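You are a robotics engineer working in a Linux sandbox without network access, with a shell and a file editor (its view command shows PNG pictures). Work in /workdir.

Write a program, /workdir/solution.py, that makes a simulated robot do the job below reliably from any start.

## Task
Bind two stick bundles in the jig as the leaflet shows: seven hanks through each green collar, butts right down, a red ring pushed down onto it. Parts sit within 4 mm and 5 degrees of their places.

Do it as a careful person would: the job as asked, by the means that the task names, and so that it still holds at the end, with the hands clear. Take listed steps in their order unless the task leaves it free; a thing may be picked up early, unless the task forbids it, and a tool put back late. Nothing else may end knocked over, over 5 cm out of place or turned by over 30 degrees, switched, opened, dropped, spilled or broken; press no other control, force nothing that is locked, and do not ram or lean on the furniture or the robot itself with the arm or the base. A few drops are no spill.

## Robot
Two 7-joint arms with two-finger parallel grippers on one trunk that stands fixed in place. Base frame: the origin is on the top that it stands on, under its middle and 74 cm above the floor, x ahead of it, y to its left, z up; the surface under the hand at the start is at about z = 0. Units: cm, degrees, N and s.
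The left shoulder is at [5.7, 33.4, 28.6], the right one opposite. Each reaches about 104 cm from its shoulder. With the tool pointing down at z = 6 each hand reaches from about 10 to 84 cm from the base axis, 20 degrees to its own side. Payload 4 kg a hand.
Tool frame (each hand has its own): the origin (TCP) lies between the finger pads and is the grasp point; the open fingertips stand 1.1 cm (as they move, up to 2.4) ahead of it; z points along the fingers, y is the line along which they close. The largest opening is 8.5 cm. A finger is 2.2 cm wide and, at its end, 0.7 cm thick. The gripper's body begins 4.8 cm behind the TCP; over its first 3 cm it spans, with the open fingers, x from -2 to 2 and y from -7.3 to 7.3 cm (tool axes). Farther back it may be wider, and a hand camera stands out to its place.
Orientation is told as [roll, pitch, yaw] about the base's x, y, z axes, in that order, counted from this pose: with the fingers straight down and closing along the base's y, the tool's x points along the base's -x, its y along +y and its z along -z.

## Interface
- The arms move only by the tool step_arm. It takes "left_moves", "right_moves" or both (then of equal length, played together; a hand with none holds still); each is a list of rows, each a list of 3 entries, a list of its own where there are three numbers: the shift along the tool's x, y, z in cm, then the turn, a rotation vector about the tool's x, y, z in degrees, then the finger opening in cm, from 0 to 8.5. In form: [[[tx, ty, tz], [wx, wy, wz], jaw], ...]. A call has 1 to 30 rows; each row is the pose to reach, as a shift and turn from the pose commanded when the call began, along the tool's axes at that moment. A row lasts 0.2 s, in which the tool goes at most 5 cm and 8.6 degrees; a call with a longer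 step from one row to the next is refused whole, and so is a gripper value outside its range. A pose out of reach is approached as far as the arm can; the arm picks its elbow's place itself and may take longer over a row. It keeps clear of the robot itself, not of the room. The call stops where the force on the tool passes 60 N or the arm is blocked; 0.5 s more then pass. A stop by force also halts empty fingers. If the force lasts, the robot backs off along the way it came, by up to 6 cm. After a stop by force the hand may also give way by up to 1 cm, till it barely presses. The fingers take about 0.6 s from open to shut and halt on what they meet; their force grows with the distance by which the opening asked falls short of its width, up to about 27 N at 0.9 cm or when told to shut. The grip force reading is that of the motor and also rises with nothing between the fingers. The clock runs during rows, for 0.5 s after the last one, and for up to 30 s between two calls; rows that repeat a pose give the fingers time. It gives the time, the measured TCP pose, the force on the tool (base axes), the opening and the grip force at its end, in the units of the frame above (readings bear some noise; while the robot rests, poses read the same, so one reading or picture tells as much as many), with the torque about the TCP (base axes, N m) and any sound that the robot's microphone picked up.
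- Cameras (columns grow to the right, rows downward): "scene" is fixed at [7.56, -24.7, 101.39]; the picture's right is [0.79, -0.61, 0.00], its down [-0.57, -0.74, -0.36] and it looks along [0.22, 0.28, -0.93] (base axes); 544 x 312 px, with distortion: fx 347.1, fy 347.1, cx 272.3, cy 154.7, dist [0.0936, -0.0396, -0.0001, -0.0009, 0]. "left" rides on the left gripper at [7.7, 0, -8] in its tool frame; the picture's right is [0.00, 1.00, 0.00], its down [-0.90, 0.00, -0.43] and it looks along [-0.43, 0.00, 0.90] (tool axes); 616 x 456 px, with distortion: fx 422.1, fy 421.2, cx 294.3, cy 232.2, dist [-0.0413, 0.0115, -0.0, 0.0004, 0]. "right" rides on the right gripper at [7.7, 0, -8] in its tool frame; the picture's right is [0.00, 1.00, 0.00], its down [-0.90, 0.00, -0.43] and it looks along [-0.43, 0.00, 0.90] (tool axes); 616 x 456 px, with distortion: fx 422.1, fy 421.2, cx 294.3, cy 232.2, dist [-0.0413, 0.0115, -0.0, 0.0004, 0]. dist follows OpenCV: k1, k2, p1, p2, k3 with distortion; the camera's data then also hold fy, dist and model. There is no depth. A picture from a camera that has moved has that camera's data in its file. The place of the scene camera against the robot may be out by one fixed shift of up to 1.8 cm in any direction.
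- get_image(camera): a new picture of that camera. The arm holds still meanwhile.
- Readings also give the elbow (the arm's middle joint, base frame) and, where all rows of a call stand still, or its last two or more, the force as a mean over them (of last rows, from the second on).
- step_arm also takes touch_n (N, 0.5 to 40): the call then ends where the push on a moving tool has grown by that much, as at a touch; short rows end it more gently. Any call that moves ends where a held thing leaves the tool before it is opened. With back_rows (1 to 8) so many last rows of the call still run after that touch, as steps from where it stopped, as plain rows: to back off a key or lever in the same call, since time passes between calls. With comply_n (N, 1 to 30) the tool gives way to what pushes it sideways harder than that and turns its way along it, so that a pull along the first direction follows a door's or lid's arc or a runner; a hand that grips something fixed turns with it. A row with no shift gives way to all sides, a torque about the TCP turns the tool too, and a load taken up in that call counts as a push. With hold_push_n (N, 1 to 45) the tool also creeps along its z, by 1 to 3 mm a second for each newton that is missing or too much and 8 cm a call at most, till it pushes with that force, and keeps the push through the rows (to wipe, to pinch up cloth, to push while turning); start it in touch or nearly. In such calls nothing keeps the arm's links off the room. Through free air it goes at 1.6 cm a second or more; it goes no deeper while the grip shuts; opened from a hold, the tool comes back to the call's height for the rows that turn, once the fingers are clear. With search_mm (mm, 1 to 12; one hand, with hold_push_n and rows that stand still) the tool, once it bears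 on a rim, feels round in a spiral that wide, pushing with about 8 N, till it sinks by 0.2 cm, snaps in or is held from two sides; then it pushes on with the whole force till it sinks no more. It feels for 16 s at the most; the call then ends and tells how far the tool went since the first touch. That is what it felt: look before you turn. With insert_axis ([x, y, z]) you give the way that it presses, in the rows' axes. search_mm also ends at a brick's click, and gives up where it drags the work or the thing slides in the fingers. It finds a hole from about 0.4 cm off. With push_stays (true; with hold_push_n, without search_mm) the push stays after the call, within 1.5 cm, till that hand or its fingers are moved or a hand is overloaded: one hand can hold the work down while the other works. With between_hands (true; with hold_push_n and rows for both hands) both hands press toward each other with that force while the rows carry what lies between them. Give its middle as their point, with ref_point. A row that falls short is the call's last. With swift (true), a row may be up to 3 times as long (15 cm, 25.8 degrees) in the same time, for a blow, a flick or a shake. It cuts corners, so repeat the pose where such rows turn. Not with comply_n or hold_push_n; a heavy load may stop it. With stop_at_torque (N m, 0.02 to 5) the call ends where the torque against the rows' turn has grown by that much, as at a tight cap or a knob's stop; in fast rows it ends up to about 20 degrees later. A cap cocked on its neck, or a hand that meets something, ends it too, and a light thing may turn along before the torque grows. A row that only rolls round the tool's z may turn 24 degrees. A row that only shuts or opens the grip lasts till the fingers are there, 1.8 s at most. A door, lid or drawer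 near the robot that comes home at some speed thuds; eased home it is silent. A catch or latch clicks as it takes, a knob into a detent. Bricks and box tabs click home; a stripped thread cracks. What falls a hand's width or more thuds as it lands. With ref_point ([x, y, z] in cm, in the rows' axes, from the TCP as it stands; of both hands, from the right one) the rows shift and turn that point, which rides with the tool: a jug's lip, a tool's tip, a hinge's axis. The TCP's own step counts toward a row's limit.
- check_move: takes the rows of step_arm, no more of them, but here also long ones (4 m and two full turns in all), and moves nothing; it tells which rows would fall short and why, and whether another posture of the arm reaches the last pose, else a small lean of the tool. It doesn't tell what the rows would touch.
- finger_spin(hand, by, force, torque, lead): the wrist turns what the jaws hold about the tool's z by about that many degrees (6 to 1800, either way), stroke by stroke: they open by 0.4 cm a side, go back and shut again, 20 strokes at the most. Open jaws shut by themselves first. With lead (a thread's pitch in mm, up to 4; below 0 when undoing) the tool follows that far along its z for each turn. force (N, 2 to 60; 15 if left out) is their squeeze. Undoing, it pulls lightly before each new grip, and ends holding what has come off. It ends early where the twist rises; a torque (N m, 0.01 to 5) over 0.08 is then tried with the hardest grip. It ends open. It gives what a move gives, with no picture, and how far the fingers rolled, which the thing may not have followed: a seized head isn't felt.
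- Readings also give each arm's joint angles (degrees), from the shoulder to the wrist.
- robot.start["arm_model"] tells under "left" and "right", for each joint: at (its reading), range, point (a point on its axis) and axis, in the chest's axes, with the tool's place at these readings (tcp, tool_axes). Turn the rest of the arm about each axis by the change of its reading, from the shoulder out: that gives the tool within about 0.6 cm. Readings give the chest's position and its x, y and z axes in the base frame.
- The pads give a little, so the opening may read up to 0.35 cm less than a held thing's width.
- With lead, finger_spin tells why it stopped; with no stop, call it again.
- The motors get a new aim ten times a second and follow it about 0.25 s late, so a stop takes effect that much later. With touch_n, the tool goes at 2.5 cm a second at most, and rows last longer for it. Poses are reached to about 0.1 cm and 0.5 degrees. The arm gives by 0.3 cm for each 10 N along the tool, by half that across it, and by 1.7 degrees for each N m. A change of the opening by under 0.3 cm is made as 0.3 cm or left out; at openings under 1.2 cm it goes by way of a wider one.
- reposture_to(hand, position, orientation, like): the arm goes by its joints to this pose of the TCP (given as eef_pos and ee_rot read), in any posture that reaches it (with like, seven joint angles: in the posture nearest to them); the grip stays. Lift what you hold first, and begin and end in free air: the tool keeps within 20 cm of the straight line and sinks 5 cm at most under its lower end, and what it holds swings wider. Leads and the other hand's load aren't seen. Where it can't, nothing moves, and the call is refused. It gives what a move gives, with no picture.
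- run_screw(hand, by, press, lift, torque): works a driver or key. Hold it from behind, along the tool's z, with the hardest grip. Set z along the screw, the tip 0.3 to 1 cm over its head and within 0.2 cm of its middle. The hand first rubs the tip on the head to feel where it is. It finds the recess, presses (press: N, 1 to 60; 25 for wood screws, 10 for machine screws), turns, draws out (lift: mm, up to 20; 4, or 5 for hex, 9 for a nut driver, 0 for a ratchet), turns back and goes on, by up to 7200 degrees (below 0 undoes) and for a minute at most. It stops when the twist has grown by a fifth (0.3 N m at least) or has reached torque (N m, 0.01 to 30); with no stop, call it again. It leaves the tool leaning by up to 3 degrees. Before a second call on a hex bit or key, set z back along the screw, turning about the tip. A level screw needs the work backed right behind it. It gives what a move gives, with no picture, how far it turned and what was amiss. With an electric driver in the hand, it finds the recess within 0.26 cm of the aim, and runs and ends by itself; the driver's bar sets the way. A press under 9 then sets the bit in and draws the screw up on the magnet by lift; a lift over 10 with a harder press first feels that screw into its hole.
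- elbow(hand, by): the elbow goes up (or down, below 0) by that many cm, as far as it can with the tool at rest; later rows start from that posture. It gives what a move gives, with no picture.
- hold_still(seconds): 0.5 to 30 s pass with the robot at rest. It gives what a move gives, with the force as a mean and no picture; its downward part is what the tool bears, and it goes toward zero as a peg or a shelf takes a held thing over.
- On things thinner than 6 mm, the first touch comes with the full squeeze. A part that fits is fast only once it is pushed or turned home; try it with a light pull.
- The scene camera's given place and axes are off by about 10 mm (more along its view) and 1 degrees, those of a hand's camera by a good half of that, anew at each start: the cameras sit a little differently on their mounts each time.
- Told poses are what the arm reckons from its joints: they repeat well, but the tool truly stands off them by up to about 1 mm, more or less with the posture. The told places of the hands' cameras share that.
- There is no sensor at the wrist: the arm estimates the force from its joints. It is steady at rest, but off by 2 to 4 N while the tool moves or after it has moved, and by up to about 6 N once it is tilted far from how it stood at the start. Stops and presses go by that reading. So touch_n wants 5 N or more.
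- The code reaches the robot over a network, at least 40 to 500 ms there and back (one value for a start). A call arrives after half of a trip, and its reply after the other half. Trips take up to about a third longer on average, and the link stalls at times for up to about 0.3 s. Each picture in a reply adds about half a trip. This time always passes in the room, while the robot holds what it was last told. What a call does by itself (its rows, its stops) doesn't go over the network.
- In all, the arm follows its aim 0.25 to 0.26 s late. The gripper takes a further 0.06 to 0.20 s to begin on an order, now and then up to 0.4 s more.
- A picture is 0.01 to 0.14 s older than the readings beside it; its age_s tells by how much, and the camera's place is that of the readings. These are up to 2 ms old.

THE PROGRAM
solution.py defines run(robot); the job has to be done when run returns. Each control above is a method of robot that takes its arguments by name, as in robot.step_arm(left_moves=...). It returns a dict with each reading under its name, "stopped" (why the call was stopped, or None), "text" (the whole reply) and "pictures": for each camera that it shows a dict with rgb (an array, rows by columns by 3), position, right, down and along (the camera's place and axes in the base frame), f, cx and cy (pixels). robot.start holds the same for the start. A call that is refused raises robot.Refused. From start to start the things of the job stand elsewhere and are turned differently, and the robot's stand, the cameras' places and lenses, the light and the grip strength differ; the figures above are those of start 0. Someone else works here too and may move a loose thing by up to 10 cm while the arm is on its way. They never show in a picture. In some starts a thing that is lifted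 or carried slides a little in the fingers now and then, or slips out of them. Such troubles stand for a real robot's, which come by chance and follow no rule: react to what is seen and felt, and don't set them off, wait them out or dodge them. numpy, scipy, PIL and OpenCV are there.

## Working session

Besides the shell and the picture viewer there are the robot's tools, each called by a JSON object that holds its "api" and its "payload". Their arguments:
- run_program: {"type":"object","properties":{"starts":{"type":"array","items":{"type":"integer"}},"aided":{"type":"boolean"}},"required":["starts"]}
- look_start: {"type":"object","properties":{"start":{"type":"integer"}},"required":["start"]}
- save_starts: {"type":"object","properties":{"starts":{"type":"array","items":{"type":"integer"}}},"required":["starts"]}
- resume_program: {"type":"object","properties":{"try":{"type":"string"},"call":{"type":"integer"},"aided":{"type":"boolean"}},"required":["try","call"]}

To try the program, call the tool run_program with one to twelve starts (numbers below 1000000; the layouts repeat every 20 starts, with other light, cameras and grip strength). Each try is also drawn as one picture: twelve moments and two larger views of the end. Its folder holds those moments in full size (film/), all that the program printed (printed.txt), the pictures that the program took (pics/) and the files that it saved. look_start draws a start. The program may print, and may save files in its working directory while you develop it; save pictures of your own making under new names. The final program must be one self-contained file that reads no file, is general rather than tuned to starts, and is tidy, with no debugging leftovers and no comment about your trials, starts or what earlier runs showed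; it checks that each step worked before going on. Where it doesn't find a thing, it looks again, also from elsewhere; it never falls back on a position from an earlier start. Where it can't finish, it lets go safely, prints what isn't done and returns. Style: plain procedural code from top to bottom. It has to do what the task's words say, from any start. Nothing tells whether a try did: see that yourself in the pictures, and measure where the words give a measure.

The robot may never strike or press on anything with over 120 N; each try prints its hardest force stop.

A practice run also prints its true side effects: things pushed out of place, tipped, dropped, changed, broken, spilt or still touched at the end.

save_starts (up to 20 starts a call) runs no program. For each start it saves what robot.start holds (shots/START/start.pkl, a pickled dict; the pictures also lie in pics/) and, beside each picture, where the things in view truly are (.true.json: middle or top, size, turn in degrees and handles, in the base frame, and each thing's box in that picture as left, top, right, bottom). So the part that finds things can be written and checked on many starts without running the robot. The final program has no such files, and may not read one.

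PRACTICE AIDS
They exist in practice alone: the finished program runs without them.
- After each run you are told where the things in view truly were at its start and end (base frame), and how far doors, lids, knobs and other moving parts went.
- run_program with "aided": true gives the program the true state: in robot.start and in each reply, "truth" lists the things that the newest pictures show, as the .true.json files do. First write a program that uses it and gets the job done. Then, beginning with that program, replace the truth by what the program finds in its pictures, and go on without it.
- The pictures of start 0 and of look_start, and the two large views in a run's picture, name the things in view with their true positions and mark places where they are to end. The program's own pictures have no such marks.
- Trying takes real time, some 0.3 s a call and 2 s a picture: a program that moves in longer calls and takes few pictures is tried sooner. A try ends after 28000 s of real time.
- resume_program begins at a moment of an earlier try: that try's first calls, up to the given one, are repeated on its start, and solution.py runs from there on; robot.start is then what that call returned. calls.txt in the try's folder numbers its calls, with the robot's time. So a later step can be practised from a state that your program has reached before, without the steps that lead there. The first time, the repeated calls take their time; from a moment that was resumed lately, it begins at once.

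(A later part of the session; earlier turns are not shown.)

View /workdir/scratch/s0.png

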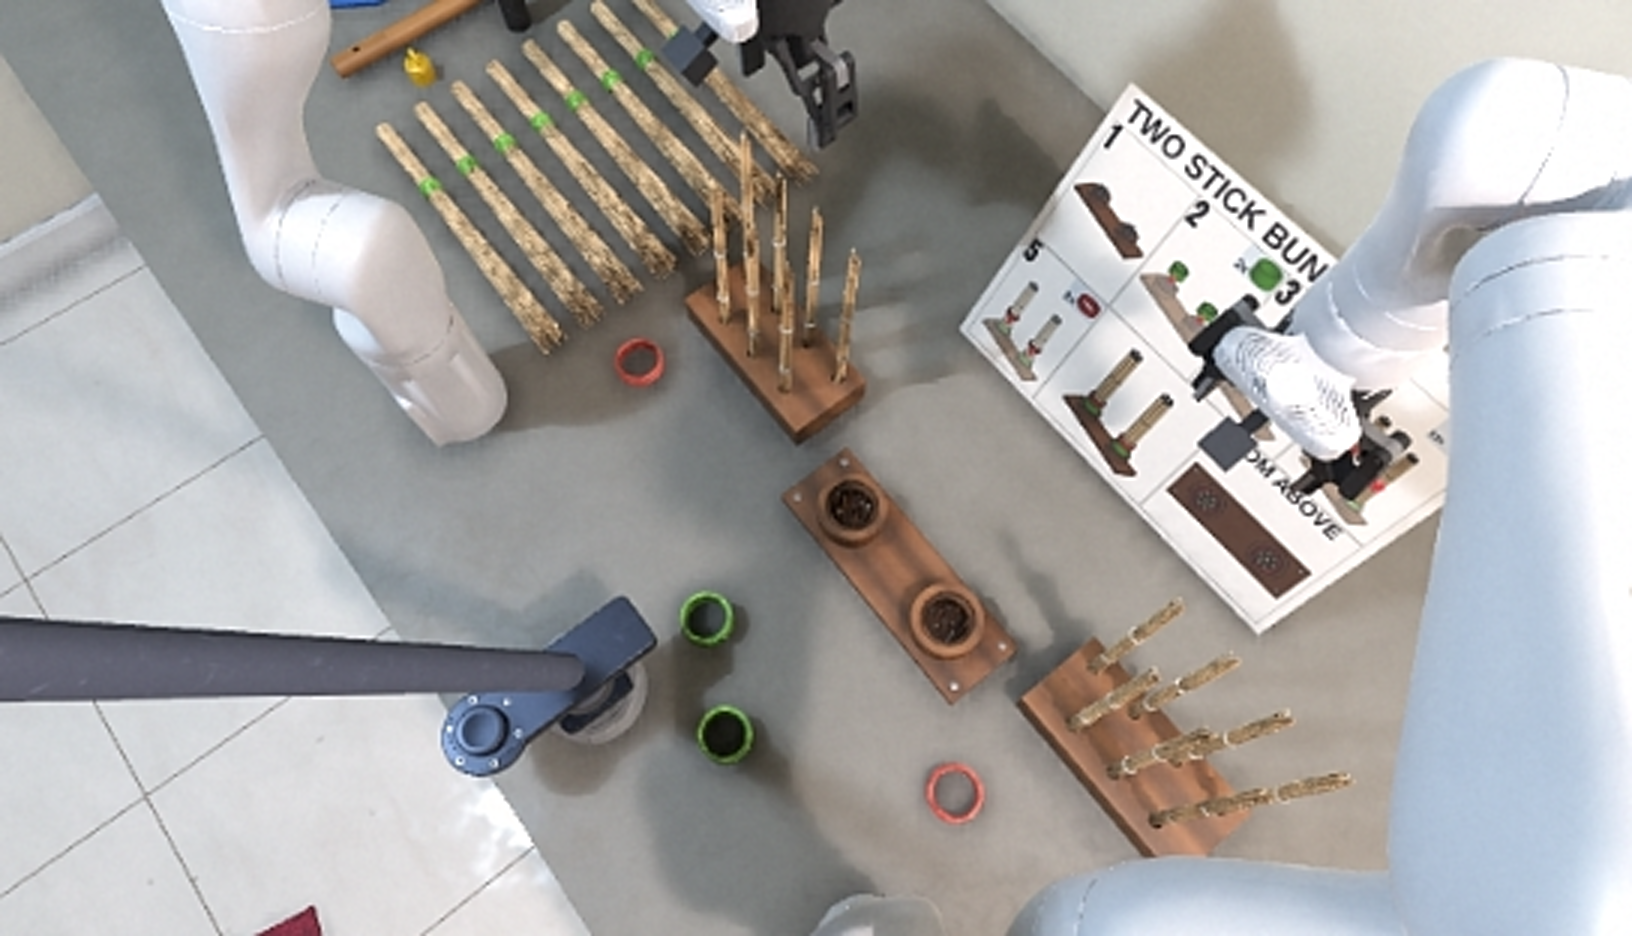

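View /workdir/scratch/m_scene_0.png

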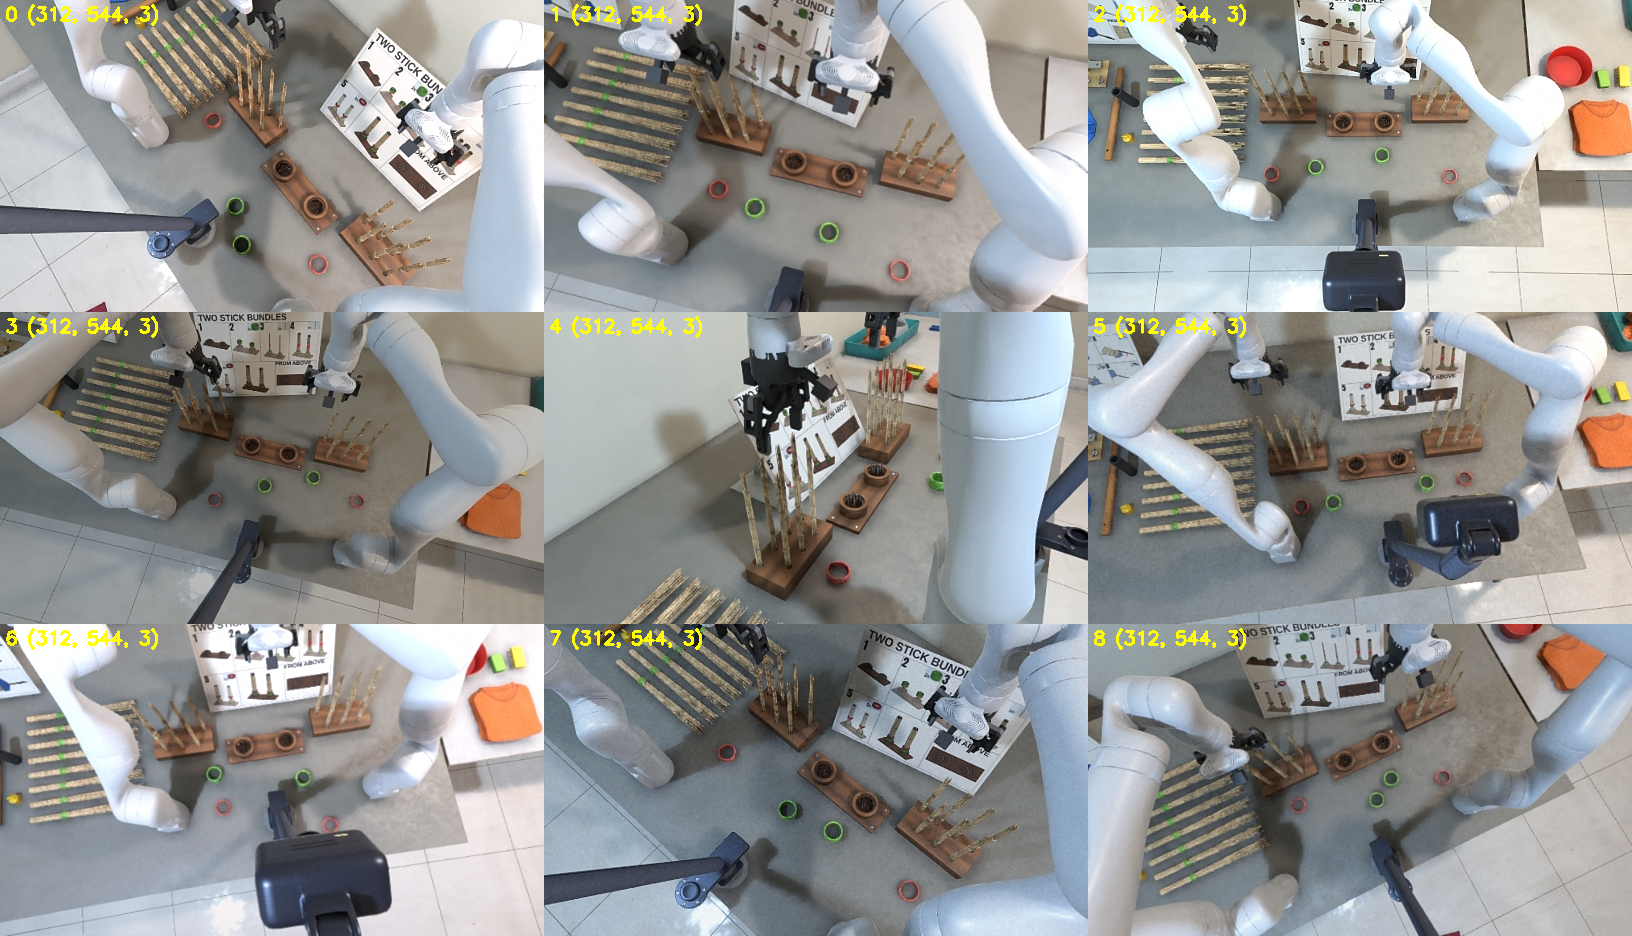

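View /workdir/scratch/m_scene_9.png

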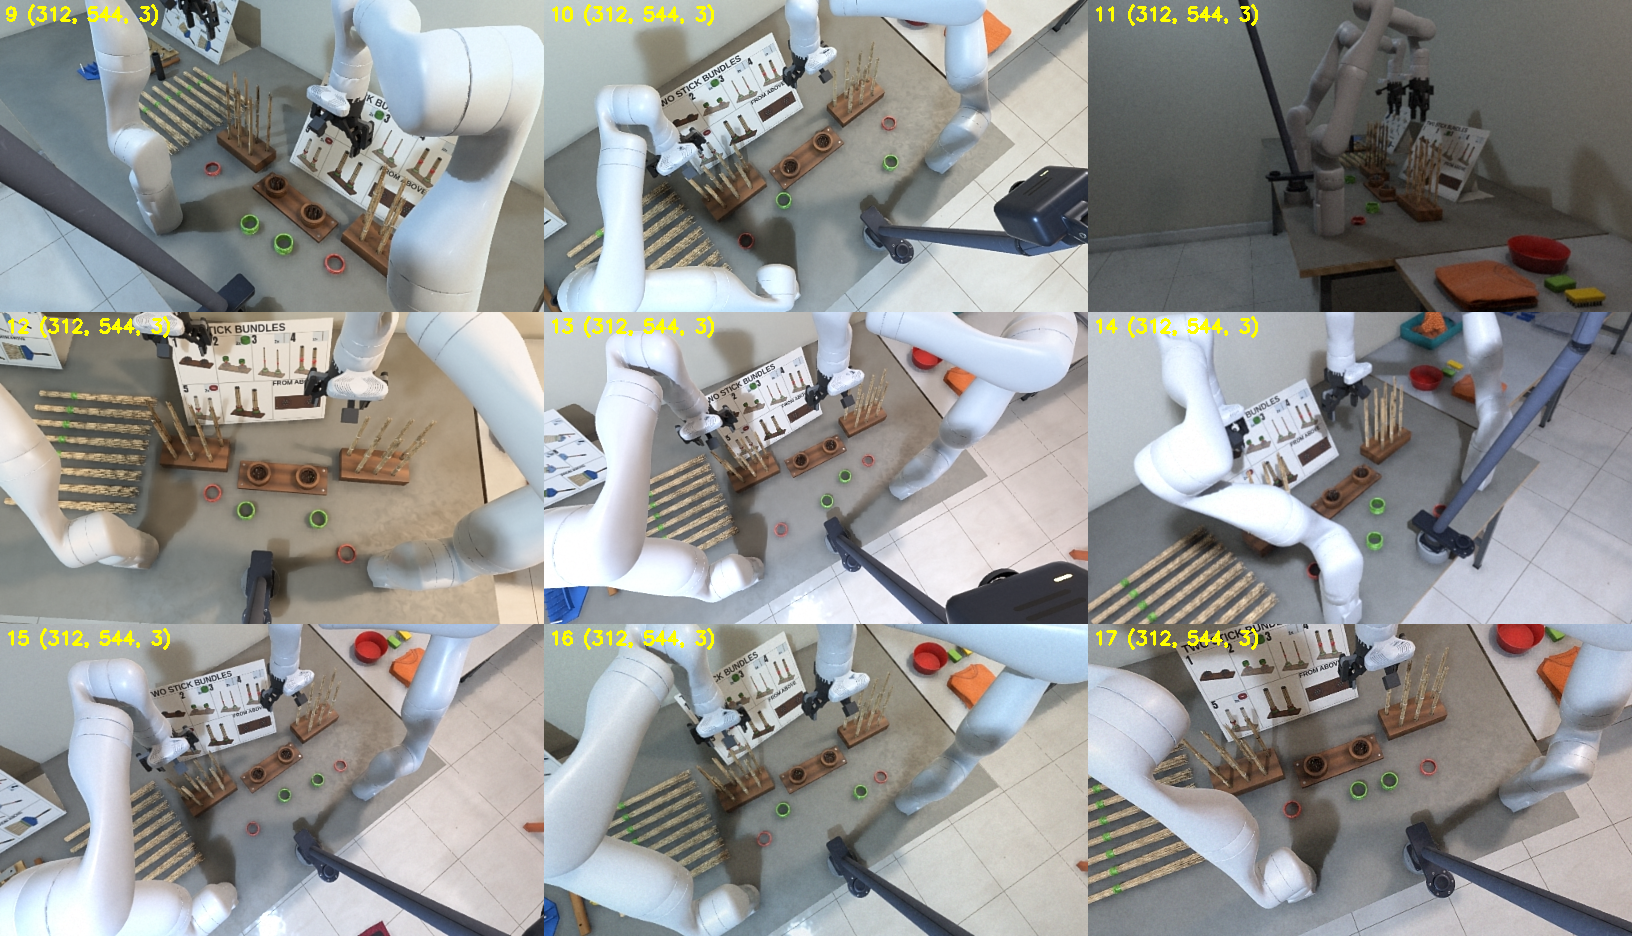

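View /workdir/scratch/m_right_0.png

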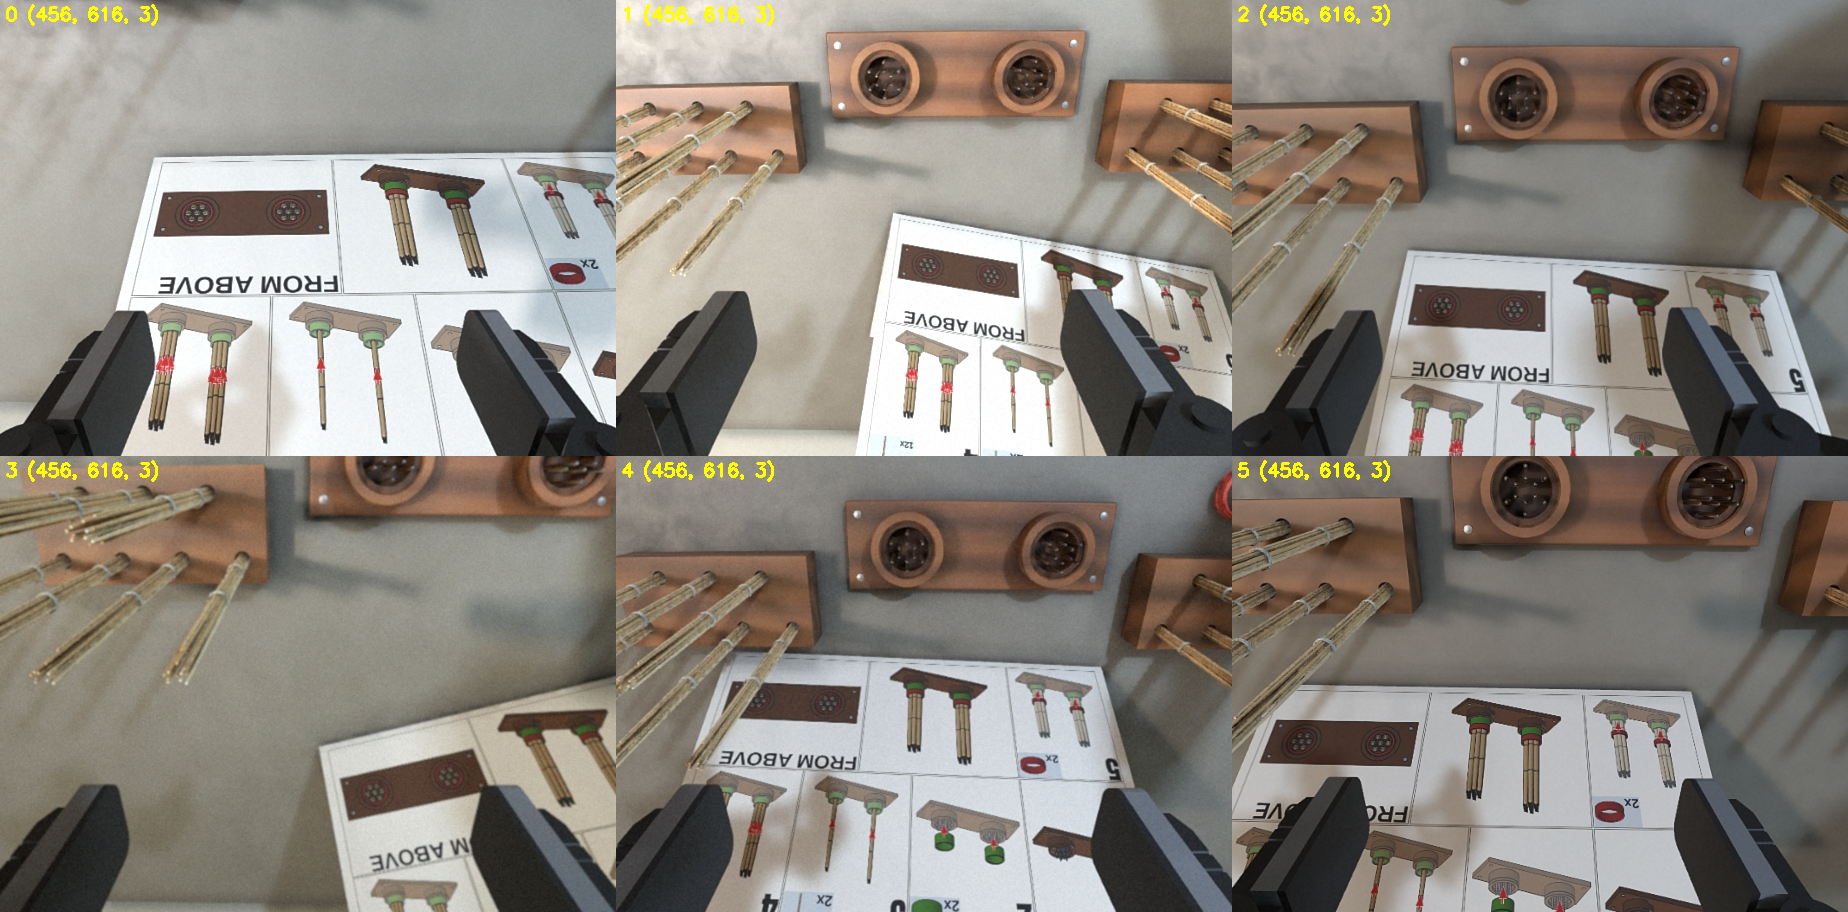

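```bash
cd /workdir && cat > scratch/base.py <<'E'
import pickle
import numpy as np
import cv2
from scipy.spatial.transform import Rotation as Rot

R0 = np.diag([-1.0, 1.0, -1.0])

def rpy(r, p, y):
    return Rot.from_euler('xyz', [r, p, y], degrees=True).as_matrix() @ R0

class S: pass
st = S()

def init(robot):
    st.robot = robot
    st.last = robot.start
    st.cmd = {}
    st.jaw = {}
    st.n = 0
    for h in ('left', 'right'):
        st.cmd[h] = pose(h)
        st.jaw[h] = min(8.5, st.last[h + '_gripper_width'])

def pose(h, r=None):
    r = r or st.last
    return np.array(r[h + '_eef_pos'], float), rpy(*r[h + '_ee_rot'])

def move(h, p=None, R=None, jaw=None, step=4.0, ang=7.5, hold=0, **kw):
    p0, Ra = st.cmd[h]
    p = p0 if p is None else np.array(p, float)
    R = Ra if R is None else R
    jaw = st.jaw[h] if jaw is None else jaw
    rv = Rot.from_matrix(Ra.T @ R).as_rotvec(degrees=True)
    n = max(1, int(np.ceil(max(np.linalg.norm(p - p0) / step, np.linalg.norm(rv) / ang))))
    way = [(p0 + (p - p0) * i / n, Ra @ Rot.from_rotvec(rv * i / n, degrees=True).as_matrix()) for i in range(1, n + 1)]
    way += [way[-1]] * hold
    while way:
        part, way = way[:30], way[30:]
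        pc, Rc = st.cmd[h]
        rows = [[(Rc.T @ (q - pc)).tolist(), Rot.from_matrix(Rc.T @ Q).as_rotvec(degrees=True).tolist(), float(jaw)] for q, Q in part]
        r = st.robot.step_arm(**{h + '_moves': rows}, **kw)
        st.last = r
        st.jaw[h] = jaw
        if r['stopped']:
            print('STOP', r['stopped'])
            st.cmd[h] = pose(h)
            return r
        st.cmd[h] = part[-1]
    return r

def show(h, tag=''):
    r = st.last
    print(tag, h, 't', r['clock'], 'pos', r[h + '_eef_pos'], 'cmd', np.round(st.cmd[h][0], 2), 'rot', r[h + '_ee_rot'], 'F', r[h + '_force'], 'T', r[h + '_torque'], 'w', r[h + '_gripper_width'], r[h + '_finger_force'], 'q', r[h + '_joint angles'], 'pics', list(r.get('pictures', {})))

def snap(cam, tag=''):
    r = st.robot.get_image(camera=cam)
    st.n += 1
    pickle.dump({k: v for k, v in r.items()}, open(f'snap_{st.n:03d}_{tag}.pkl', 'wb'))
    return r

def look_pose(h, target, dist, az, el):
    """tool pose whose camera looks at target from dist; az is view heading, el the angle below horizontal"""
    a, e = np.radians([az, el])
    along = np.array([np.cos(a) * np.cos(e), np.sin(a) * np.cos(e), -np.sin(e)])
    right = np.array([-np.sin(a), np.cos(a), 0])
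    down = np.cross(along, right)
    Ct = np.array([[0, 1, 0], [-0.9015, 0, -0.4329], [-0.4329, 0, 0.9015]]).T
    R = np.column_stack([right, down, along]) @ Ct.T
    R = Rot.from_matrix(R).as_matrix()
    p = np.array(target) - dist * along - R @ np.array([7.7, 0, -8])
    return p, R
E
cat scratch/base.py - > solution.py <<'E'

def run(robot):
    init(robot)
    print(robot.start.keys())
    for t in robot.start.get('truth', []): print(t)
    h = 'right'
    J = np.array([35.0, 1.0, 0])
    move('left', [36.8, 40, 40])
    r = move(h, [37, 1, 40]); show(h)
    print(r['text']); print(r.keys())
    p, R = look_pose(h, [60, 3, 12], 32, 0, 50)
    move(h, p, R); show(h); snap(h, 'leaf')
    p, R = look_pose(h, J, 30, 0, 90)
    move(h, p, R); show(h); snap(h, 'jig')
    p, R = look_pose(h, J + [0, -6, 2], 16, 0, 90)
    move(h, p, R); show(h); snap(h, 'jig')
    p, R = look_pose(h, J + [0, -6, 2], 17, 0, 64)
    move(h, p, R); show(h); snap(h, 'jig')
    p, R = look_pose(h, J + [0, -6, 2], 19, 0, 50)
    move(h, p, R); show(h); snap(h, 'jig')
    move(h, [30, -3, 35], rpy(0, 0, 0)); show(h)
    move(h, [30, -25, 35], rpy(0, 0, 0)); show(h)
    p, R = look_pose(h, [38, -25, 20], 25, 0, 45)
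    move(h, p, R); show(h); snap(h, 'hank')
    r = snap('scene', 'scene')
    print(r['text'])
    for t in r.get('truth', []): print(t)
E
```

```text
(no output)
```

{"api": "run_program", "payload": {"starts": [1], "aided": true}}

```text
start 1: the program ran to its end; ended at 24 s after 17 calls; force stops 0; side effects: none; picture: runs/002_start1/film.png
truly, at the start (base frame, cm): palm stick hank middle [42.6, 34.5, 13.3], turned -90.0 degrees; palm stick hank middle [42.6, 29.5, 13.3], turned -90.0 degrees; palm stick hank middle [42.6, 24.5, 13.3], turned -90.0 degrees; palm stick hank middle [42.6, 19.5, 13.3], turned -90.0 degrees; palm stick hank middle [37.6, 32.0, 13.3], turned -90.0 degrees; palm stick hank middle [37.6, 27.0, 13.3], turned -90.0 degrees; palm stick hank middle [37.6, 22.0, 13.3], turned -90.0 degrees; green raffia collar middle [20.1, 14.8, 1.4], turned 90.0 degrees; red raffia ring middle [22.8, 25.9, 0.8], turned -108.0 degrees; palm stick hank middle [42.6, -17.5, 13.3], turned -90.0 degrees; palm stick hank middle [42.6, -22.5, 13.3], turned -90.0 degrees; palm stick hank middle [42.6, -27.5, 13.3], turned -90.0 degrees; palm stick hank middle [42.6, -32.5, 13.3], turned -90.0 degrees; palm stick hank middle [37.6, -20.0, 13.3], turned -90.0 degrees; palm stick hank middle [37.6, -25.0, 13.3], turned -90.0 degrees; palm stick hank middle [37.6, -30.0, 13.3], turned -90.0 degrees
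truly, at the end (base frame, cm): palm stick hank middle [42.6, 34.5, 13.3], turned -90.0 degrees; palm stick hank middle [42.6, 29.5, 13.3], turned -90.0 degrees; palm stick hank middle [42.6, 24.5, 13.3], turned -90.0 degrees; palm stick hank middle [42.6, 19.5, 13.3], turned -90.0 degrees; palm stick hank middle [37.6, 32.0, 13.3], turned -90.0 degrees; palm stick hank middle [37.6, 27.0, 13.3], turned -90.0 degrees; palm stick hank middle [37.6, 22.0, 13.3], turned -90.0 degrees; green raffia collar middle [20.1, 14.8, 1.4], turned 90.0 degrees; red raffia ring middle [22.8, 25.9, 0.8], turned -108.0 degrees; palm stick hank middle [42.6, -17.5, 13.3], turned -90.0 degrees; palm stick hank middle [42.6, -22.5, 13.3], turned -90.0 degrees; palm stick hank middle [42.6, -27.5, 13.3], turned -90.0 degrees; palm stick hank middle [42.6, -32.5, 13.3], turned -90.0 degrees; palm stick hank middle [37.6, -20.0, 13.3], turned -90.0 degrees; palm stick hank middle [37.6, -25.0, 13.3], turned -90.0 degrees; palm stick hank middle [37.6, -30.0, 13.3], turned -90.0 degrees
0.0, -0.3] F [1.1, 0.8, 0.5] T [0.05, 0.22, -0.08] w 8.5 0.2 q [45.5, -9.5, 22.7, 106.5, 3.5, 82.2, 156.2] pics []
 right t 22.7 pos [30.19, -24.99, 32.59] cmd [ 30.24 -25.    32.68] rot [-0.2, -19.4, 0.2] F [-0.7, -0.2, 2.7] T [-0.04, 0.14, 0.05] w 8.5 0.0 q [44.9, -21.2, 9.1, 122.1, 16.3, 63.8, 138.9] pics []
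taken
{'name': 'palm stick hank', 'centre': [42.6, 34.5, 13.3], 'size': [1.2, 1.2, 25.0], 'yaw': -90.0, 'tilt': 3, 'foot_top_z': [0.8, 25.8]}
{'name': 'palm stick hank', 'centre': [42.6, 29.5, 13.3], 'size': [1.2, 1.2, 25.0], 'yaw': -90.0, 'tilt': 3, 'foot_top_z': [0.8, 25.8]}
{'name': 'palm stick hank', 'centre': [42.6, 24.5, 13.3], 'size': [1.2, 1.2, 25.0], 'yaw': -90.0, 'tilt': 3, 'foot_top_z': [0.8, 25.8]}
{'name': 'palm stick hank', 'centre': [42.6, 19.5, 13.3], 'size': [1.2, 1.2, 25.0], 'yaw': -90.0, 'tilt': 3, 'foot_top_z': [0.8, 25.8]}
{'name': 'palm stick hank', 'centre': [37.6, 32.0, 13.3], 'size': [1.2, 1.2, 25.0], 'yaw': -90.0, 'tilt': 3, 'foot_top_z': [0.8, 25.8]}
{'name': 'palm stick hank', 'centre': [37.6, 27.0, 13.3], 'size': [1.2, 1.2, 25.0], 'yaw': -90.0, 'tilt': 3, 'foot_top_z': [0.8, 25.8]}
{'name': 'palm stick hank', 'centre': [37.6, 22.0, 13.3], 'size': [1.2, 1.2, 25.0], 'yaw': -90.0, 'tilt': 3, 'foot_top_z': [0.8, 25.8]}
{'name': 'green raffia collar', 'centre': [20.1, 14.8, 1.4], 'size': [4.7, 4.7, 2.8], 'yaw': 90.0, 'tilt': 0, 'foot_top_z': [0.0, 2.8]}
{'name': 'red raffia ring', 'centre': [22.8, 25.9, 0.8], 'size': [4.7, 4.7, 1.6], 'yaw': -108.0, 'tilt': 0, 'foot_top_z': [0.0, 1.6]}
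{'name': 'palm stick hank', 'centre': [42.6, -17.5, 13.3], 'size': [1.2, 1.2, 25.0], 'yaw': -90.0, 'tilt': 3, 'foot_top_z': [0.8, 25.8]}
{'name': 'palm stick hank', 'centre': [42.6, -22.5, 13.3], 'size': [1.2, 1.2, 25.0], 'yaw': -90.0, 'tilt': 3, 'foot_top_z': [0.8, 25.8]}
{'name': 'palm stick hank', 'centre': [42.6, -27.5, 13.3], 'size': [1.2, 1.2, 25.0], 'yaw': -90.0, 'tilt': 3, 'foot_top_z': [0.8, 25.8]}
{'name': 'palm stick hank', 'centre': [42.6, -32.5, 13.3], 'size': [1.2, 1.2, 25.0], 'yaw': -90.0, 'tilt': 3, 'foot_top_z': [0.8, 25.8]}
{'name': 'palm stick hank', 'centre': [37.6, -20.0, 13.3], 'size': [1.2, 1.2, 25.0], 'yaw': -90.0, 'tilt': 3, 'foot_top_z': [0.8, 25.8]}
{'name': 'palm stick hank', 'centre': [37.6, -25.0, 13.3], 'size': [1.2, 1.2, 25.0], 'yaw': -90.0, 'tilt': 3, 'foot_top_z': [0.8, 25.8]}
{'name': 'palm stick hank', 'centre': [37.6, -30.0, 13.3], 'size': [1.2, 1.2, 25.0], 'yaw': -90.0, 'tilt': 3, 'foot_top_z': [0.8, 25.8]}
```

```bash
cd /workdir && ls . runs/* runs/002_start1/pics; cut -c1-400 runs/002_start1/printed.txt | grep -v "'name'"; cat runs/002_start1/calls.txt | cut -c1-200
```

```text
.:
pics
runs
scratch
shots
solution.py
start0

runs/002_start1:
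calls.txt
film
film.png
pics
printed.txt
snap_001_leaf.pkl
snap_002_jig.pkl
snap_003_jig.pkl
snap_004_jig.pkl
snap_005_jig.pkl
snap_006_hank.pkl
snap_007_scene.pkl
solution.py

runs/002_start1/pics:
000_left.json
000_left.png
000_right.json
000_right.png
000_scene.json
000_scene.png
004_right.json
004_right.png
007_right.json
007_right.png
010_right.json
010_right.png
012_right.json
012_right.png
014_right.json
014_right.png
020_right.json
020_right.png
021_scene.json
021_scene.png
dict_keys(['stopped', 'text', 'clock', 'left_eef_pos', 'left_ee_rot', 'left_force', 'left_torque', 'left_gripper_width', 'left_finger_force', 'left_joint angles', 'left_elbow', 'right_eef_pos', 'right_ee_rot', 'right_force', 'right_torque', 'right_gripper_width', 'right_finger_force', 'right_joint angles', 'right_elbow', 'chest position', 'chest axes', 'truth', 'pictures', 'arm_model'])
 right t 3.0 pos [37.0, 1.03, 40.0] cmd [37.  1. 40.] rot [-0.1, 0.0, 0.1] F [1.5, 0.9, -0.9] T [-0.24, 0.19, -0.02] w 8.5 0.1 q [45.6, 20.6, -3.3, 64.0, 1.2, 95.4, 131.6] pics []
clock: 3.0
left_eef_pos: [36.8, 39.98, 40.02]
left_ee_rot: [0.1, -0.1, 0.1]
left_force: [-0.9, 0.1, 0.1]
left_torque: [-0.16, -0.28, 0.04]
left_gripper_width: 8.5
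left_finger_force: 0.0
left_joint angles: [103.3, -38.9, 62.0, 90.7, 35.5, 106.5, 143.8]
left_elbow: [12.8, 58.12, 61.7]
right_eef_pos: [37.0, 1.03, 40.0]
right_ee_rot: [-0.1, 0.0, 0.1]
right_force: [1.5, 0.9, -0.9]
right_torque: [-0.24, 0.19, -0.02]
right_gripper_width: 8.5
right_finger_force: 0.1
right_joint angles: [45.6, 20.6, -3.3, 64.0, 1.2, 95.4, 131.6]
right_elbow: [16.7, -22.79, 68.0]
right joints allow a turn about the tool's z of: [350.0, -50.0]
chest position: [0.0, 0.01, 28.57]
chest axes: [[1.0, 0.0, 0.0], [0.0, 1.0, 0.0], [0.0, 0.0, 1.0]]
dict_keys(['stopped', 'text', 'clock', 'left_eef_pos', 'left_ee_rot', 'left_force', 'left_torque', 'left_gripper_width', 'left_finger_force', 'left_joint angles', 'left_elbow', 'right_eef_pos', 'right_ee_rot', 'right_force', 'right_torque', 'right_gripper_width', 'right_finger_force', 'right_joint angles', 'right_elbow', "right joints allow a turn about the tool's z of", 'chest position', 'chest a
 right t 4.8 pos [48.88, 2.93, 30.65] cmd [48.87  3.   30.67] rot [0.1, -14.2, -0.1] F [-0.4, -0.2, 0.3] T [-0.02, -0.03, 0.0] w 8.5 0.1 q [44.5, 27.4, -1.4, 72.2, 11.3, 70.6, 131.4] pics []
 right t 8.0 pos [38.51, 0.97, 19.54] cmd [38.48  1.   19.46] rot [0.3, 25.7, 0.2] F [1.6, 3.1, -0.8] T [-0.46, 0.28, 0.15] w 8.5 0.1 q [31.8, 42.6, -8.6, 70.9, -10.3, 87.1, 143.3] pics []
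 right t 10.6 pos [38.52, -5.01, 7.48] cmd [38.48 -5.    7.46] rot [0.3, 25.8, 0.2] F [1.8, 3.0, -1.1] T [-0.36, 0.31, -0.04] w 8.5 0.0 q [26.5, 48.0, -7.8, 85.9, -8.7, 68.5, 152.1] pics []
 right t 13.2 pos [35.33, -5.01, 9.32] cmd [35.3  -5.    9.33] rot [-0.1, -0.2, 0.0] F [0.7, 0.9, -1.3] T [0.07, -0.05, -0.12] w 8.5 0.1 q [43.5, 30.1, -0.2, 111.8, 0.5, 38.0, 135.9] pics []
 right t 15.5 pos [32.21, -4.99, 10.69] cmd [32.23 -5.   10.71] rot [0.0, -14.4, -0.1] F [0.9, -0.2, 0.3] T [0.09, 0.11, 0.04] w 8.5 0.1 q [66.8, 23.5, 13.5, 124.4, 15.3, 25.1, 111.7] pics []
 right t 18.7 pos [29.99, -3.0, 34.94] cmd [30. -3. 35.] rot [0.1, 0.0, -0.2] F [1.4, 0.8, -1.0] T [-0.1, 0.08, -0.12] w 8.5 0.0 q [56.7, 9.7, 6.8, 87.9, -1.2, 82.3, 130.0] pics []
 right t 21.1 pos [29.98, -25.02, 34.96] cmd [ 30. -25.  35.] rot [0.2, 0.0, -0.3] F [1.1, 0.8, 0.5] T [0.05, 0.22, -0.08] w 8.5 0.2 q [45.5, -9.5, 22.7, 106.5, 3.5, 82.2, 156.2] pics []
 right t 22.7 pos [30.19, -24.99, 32.59] cmd [ 30.24 -25.    32.68] rot [-0.2, -19.4, 0.2] F [-0.7, -0.2, 2.7] T [-0.04, 0.14, 0.05] w 8.5 0.0 q [44.9, -21.2, 9.1, 122.1, 16.3, 63.8, 138.9] pics []
taken
1 1.6 s step_arm
2 3.0 s step_arm
3 4.8 s step_arm
4 5.5 s get_image
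5 8.0 s step_arm
6 8.5 s get_image
7 10.6 s step_arm
8 11.1 s get_image
9 13.2 s step_arm
10 13.8 s get_image
11 15.5 s step_arm
12 16.0 s get_image
13 18.7 s step_arm
14 21.1 s step_arm
15 22.7 s step_arm
16 23.3 s get_image
17 24.0 s get_image
```

View /workdir/runs/002_start1/film.png

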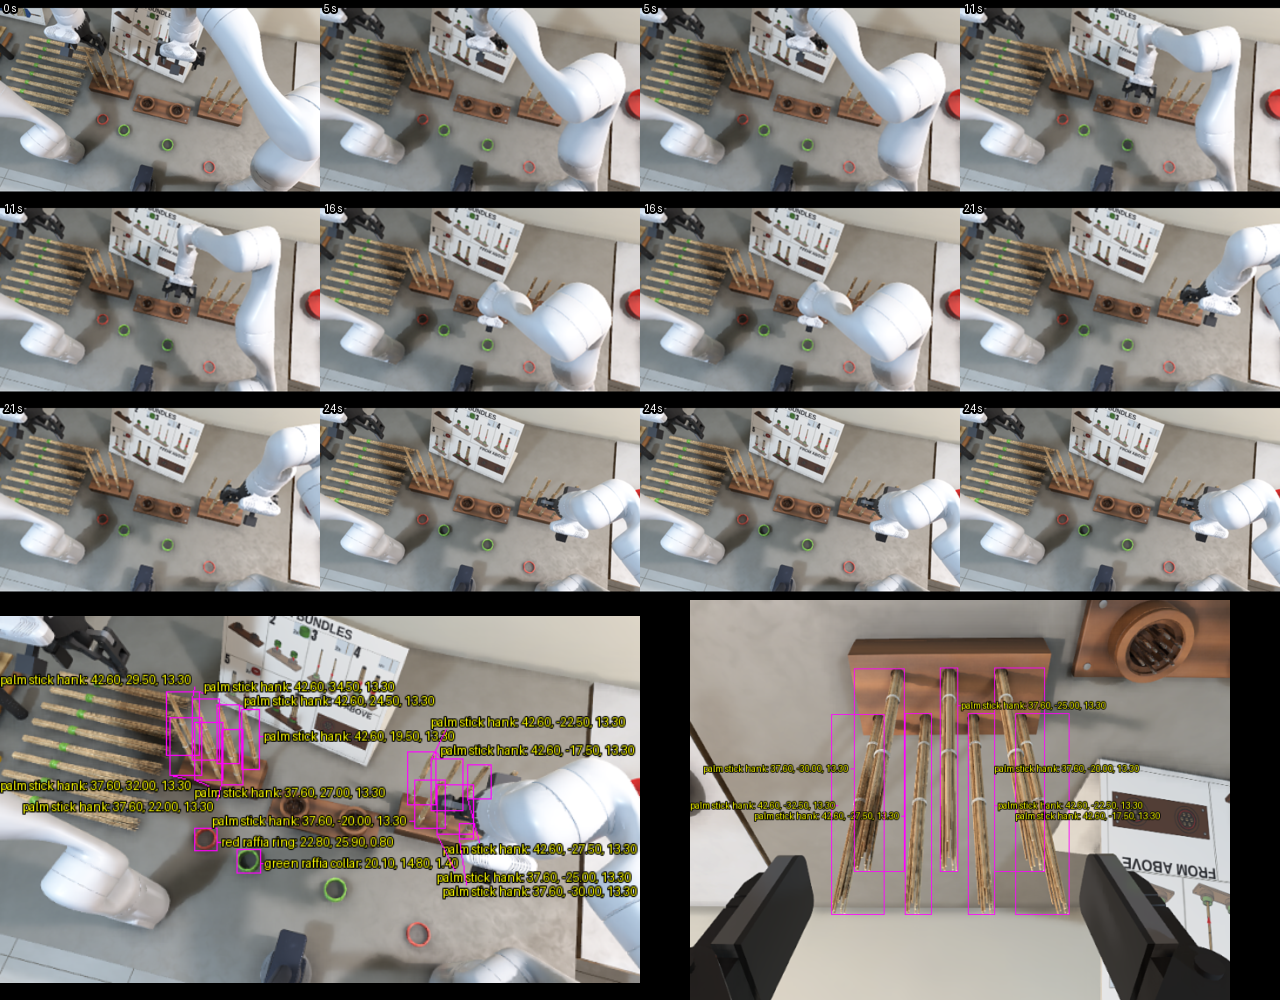

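```bash
cd /workdir && cat > scratch/v.py <<'E'
import sys, cv2, numpy as np
# usage: v.py out scale cols file[:x0,y0,x1,y1] ...
out, sc, cols = sys.argv[1], float(sys.argv[2]), int(sys.argv[3])
ims=[]
for a in sys.argv[4:]:
    f,*c=a.split(':')
    im=cv2.imread(f)
    if c:
        x0,y0,x1,y1=map(int,c[0].split(',')); im=im[y0:y1,x0:x1]
    im=cv2.resize(im,None,fx=sc,fy=sc,interpolation=cv2.INTER_CUBIC)
    cv2.putText(im,f.split('/')[-1][:-4],(4,14),0,0.5,(0,255,255),1)
    ims.append(im)
H=max(i.shape[0] for i in ims);W=max(i.shape[1] for i in ims)
ims=[cv2.copyMakeBorder(i,0,H-i.shape[0],0,W-i.shape[1],0) for i in ims]
while len(ims)%cols: ims.append(np.zeros_like(ims[0]))
cv2.imwrite(out,np.vstack([np.hstack(ims[i:i+cols]) for i in range(0,len(ims),cols)]))
E
P=runs/002_start1/pics
python3 -c "
import cv2
im=cv2.imread('$P/004_right.png')[::-1,::-1]
cv2.imwrite('scratch/a.png',cv2.resize(im,None,fx=2.5,fy=2.5,interpolation=cv2.INTER_CUBIC))"
python3 scratch/v.py scratch/b.png 1.4 2 $P/007_right.png $P/010_right.png $P/012_right.png $P/014_right.png
```

```text
(no output)
```

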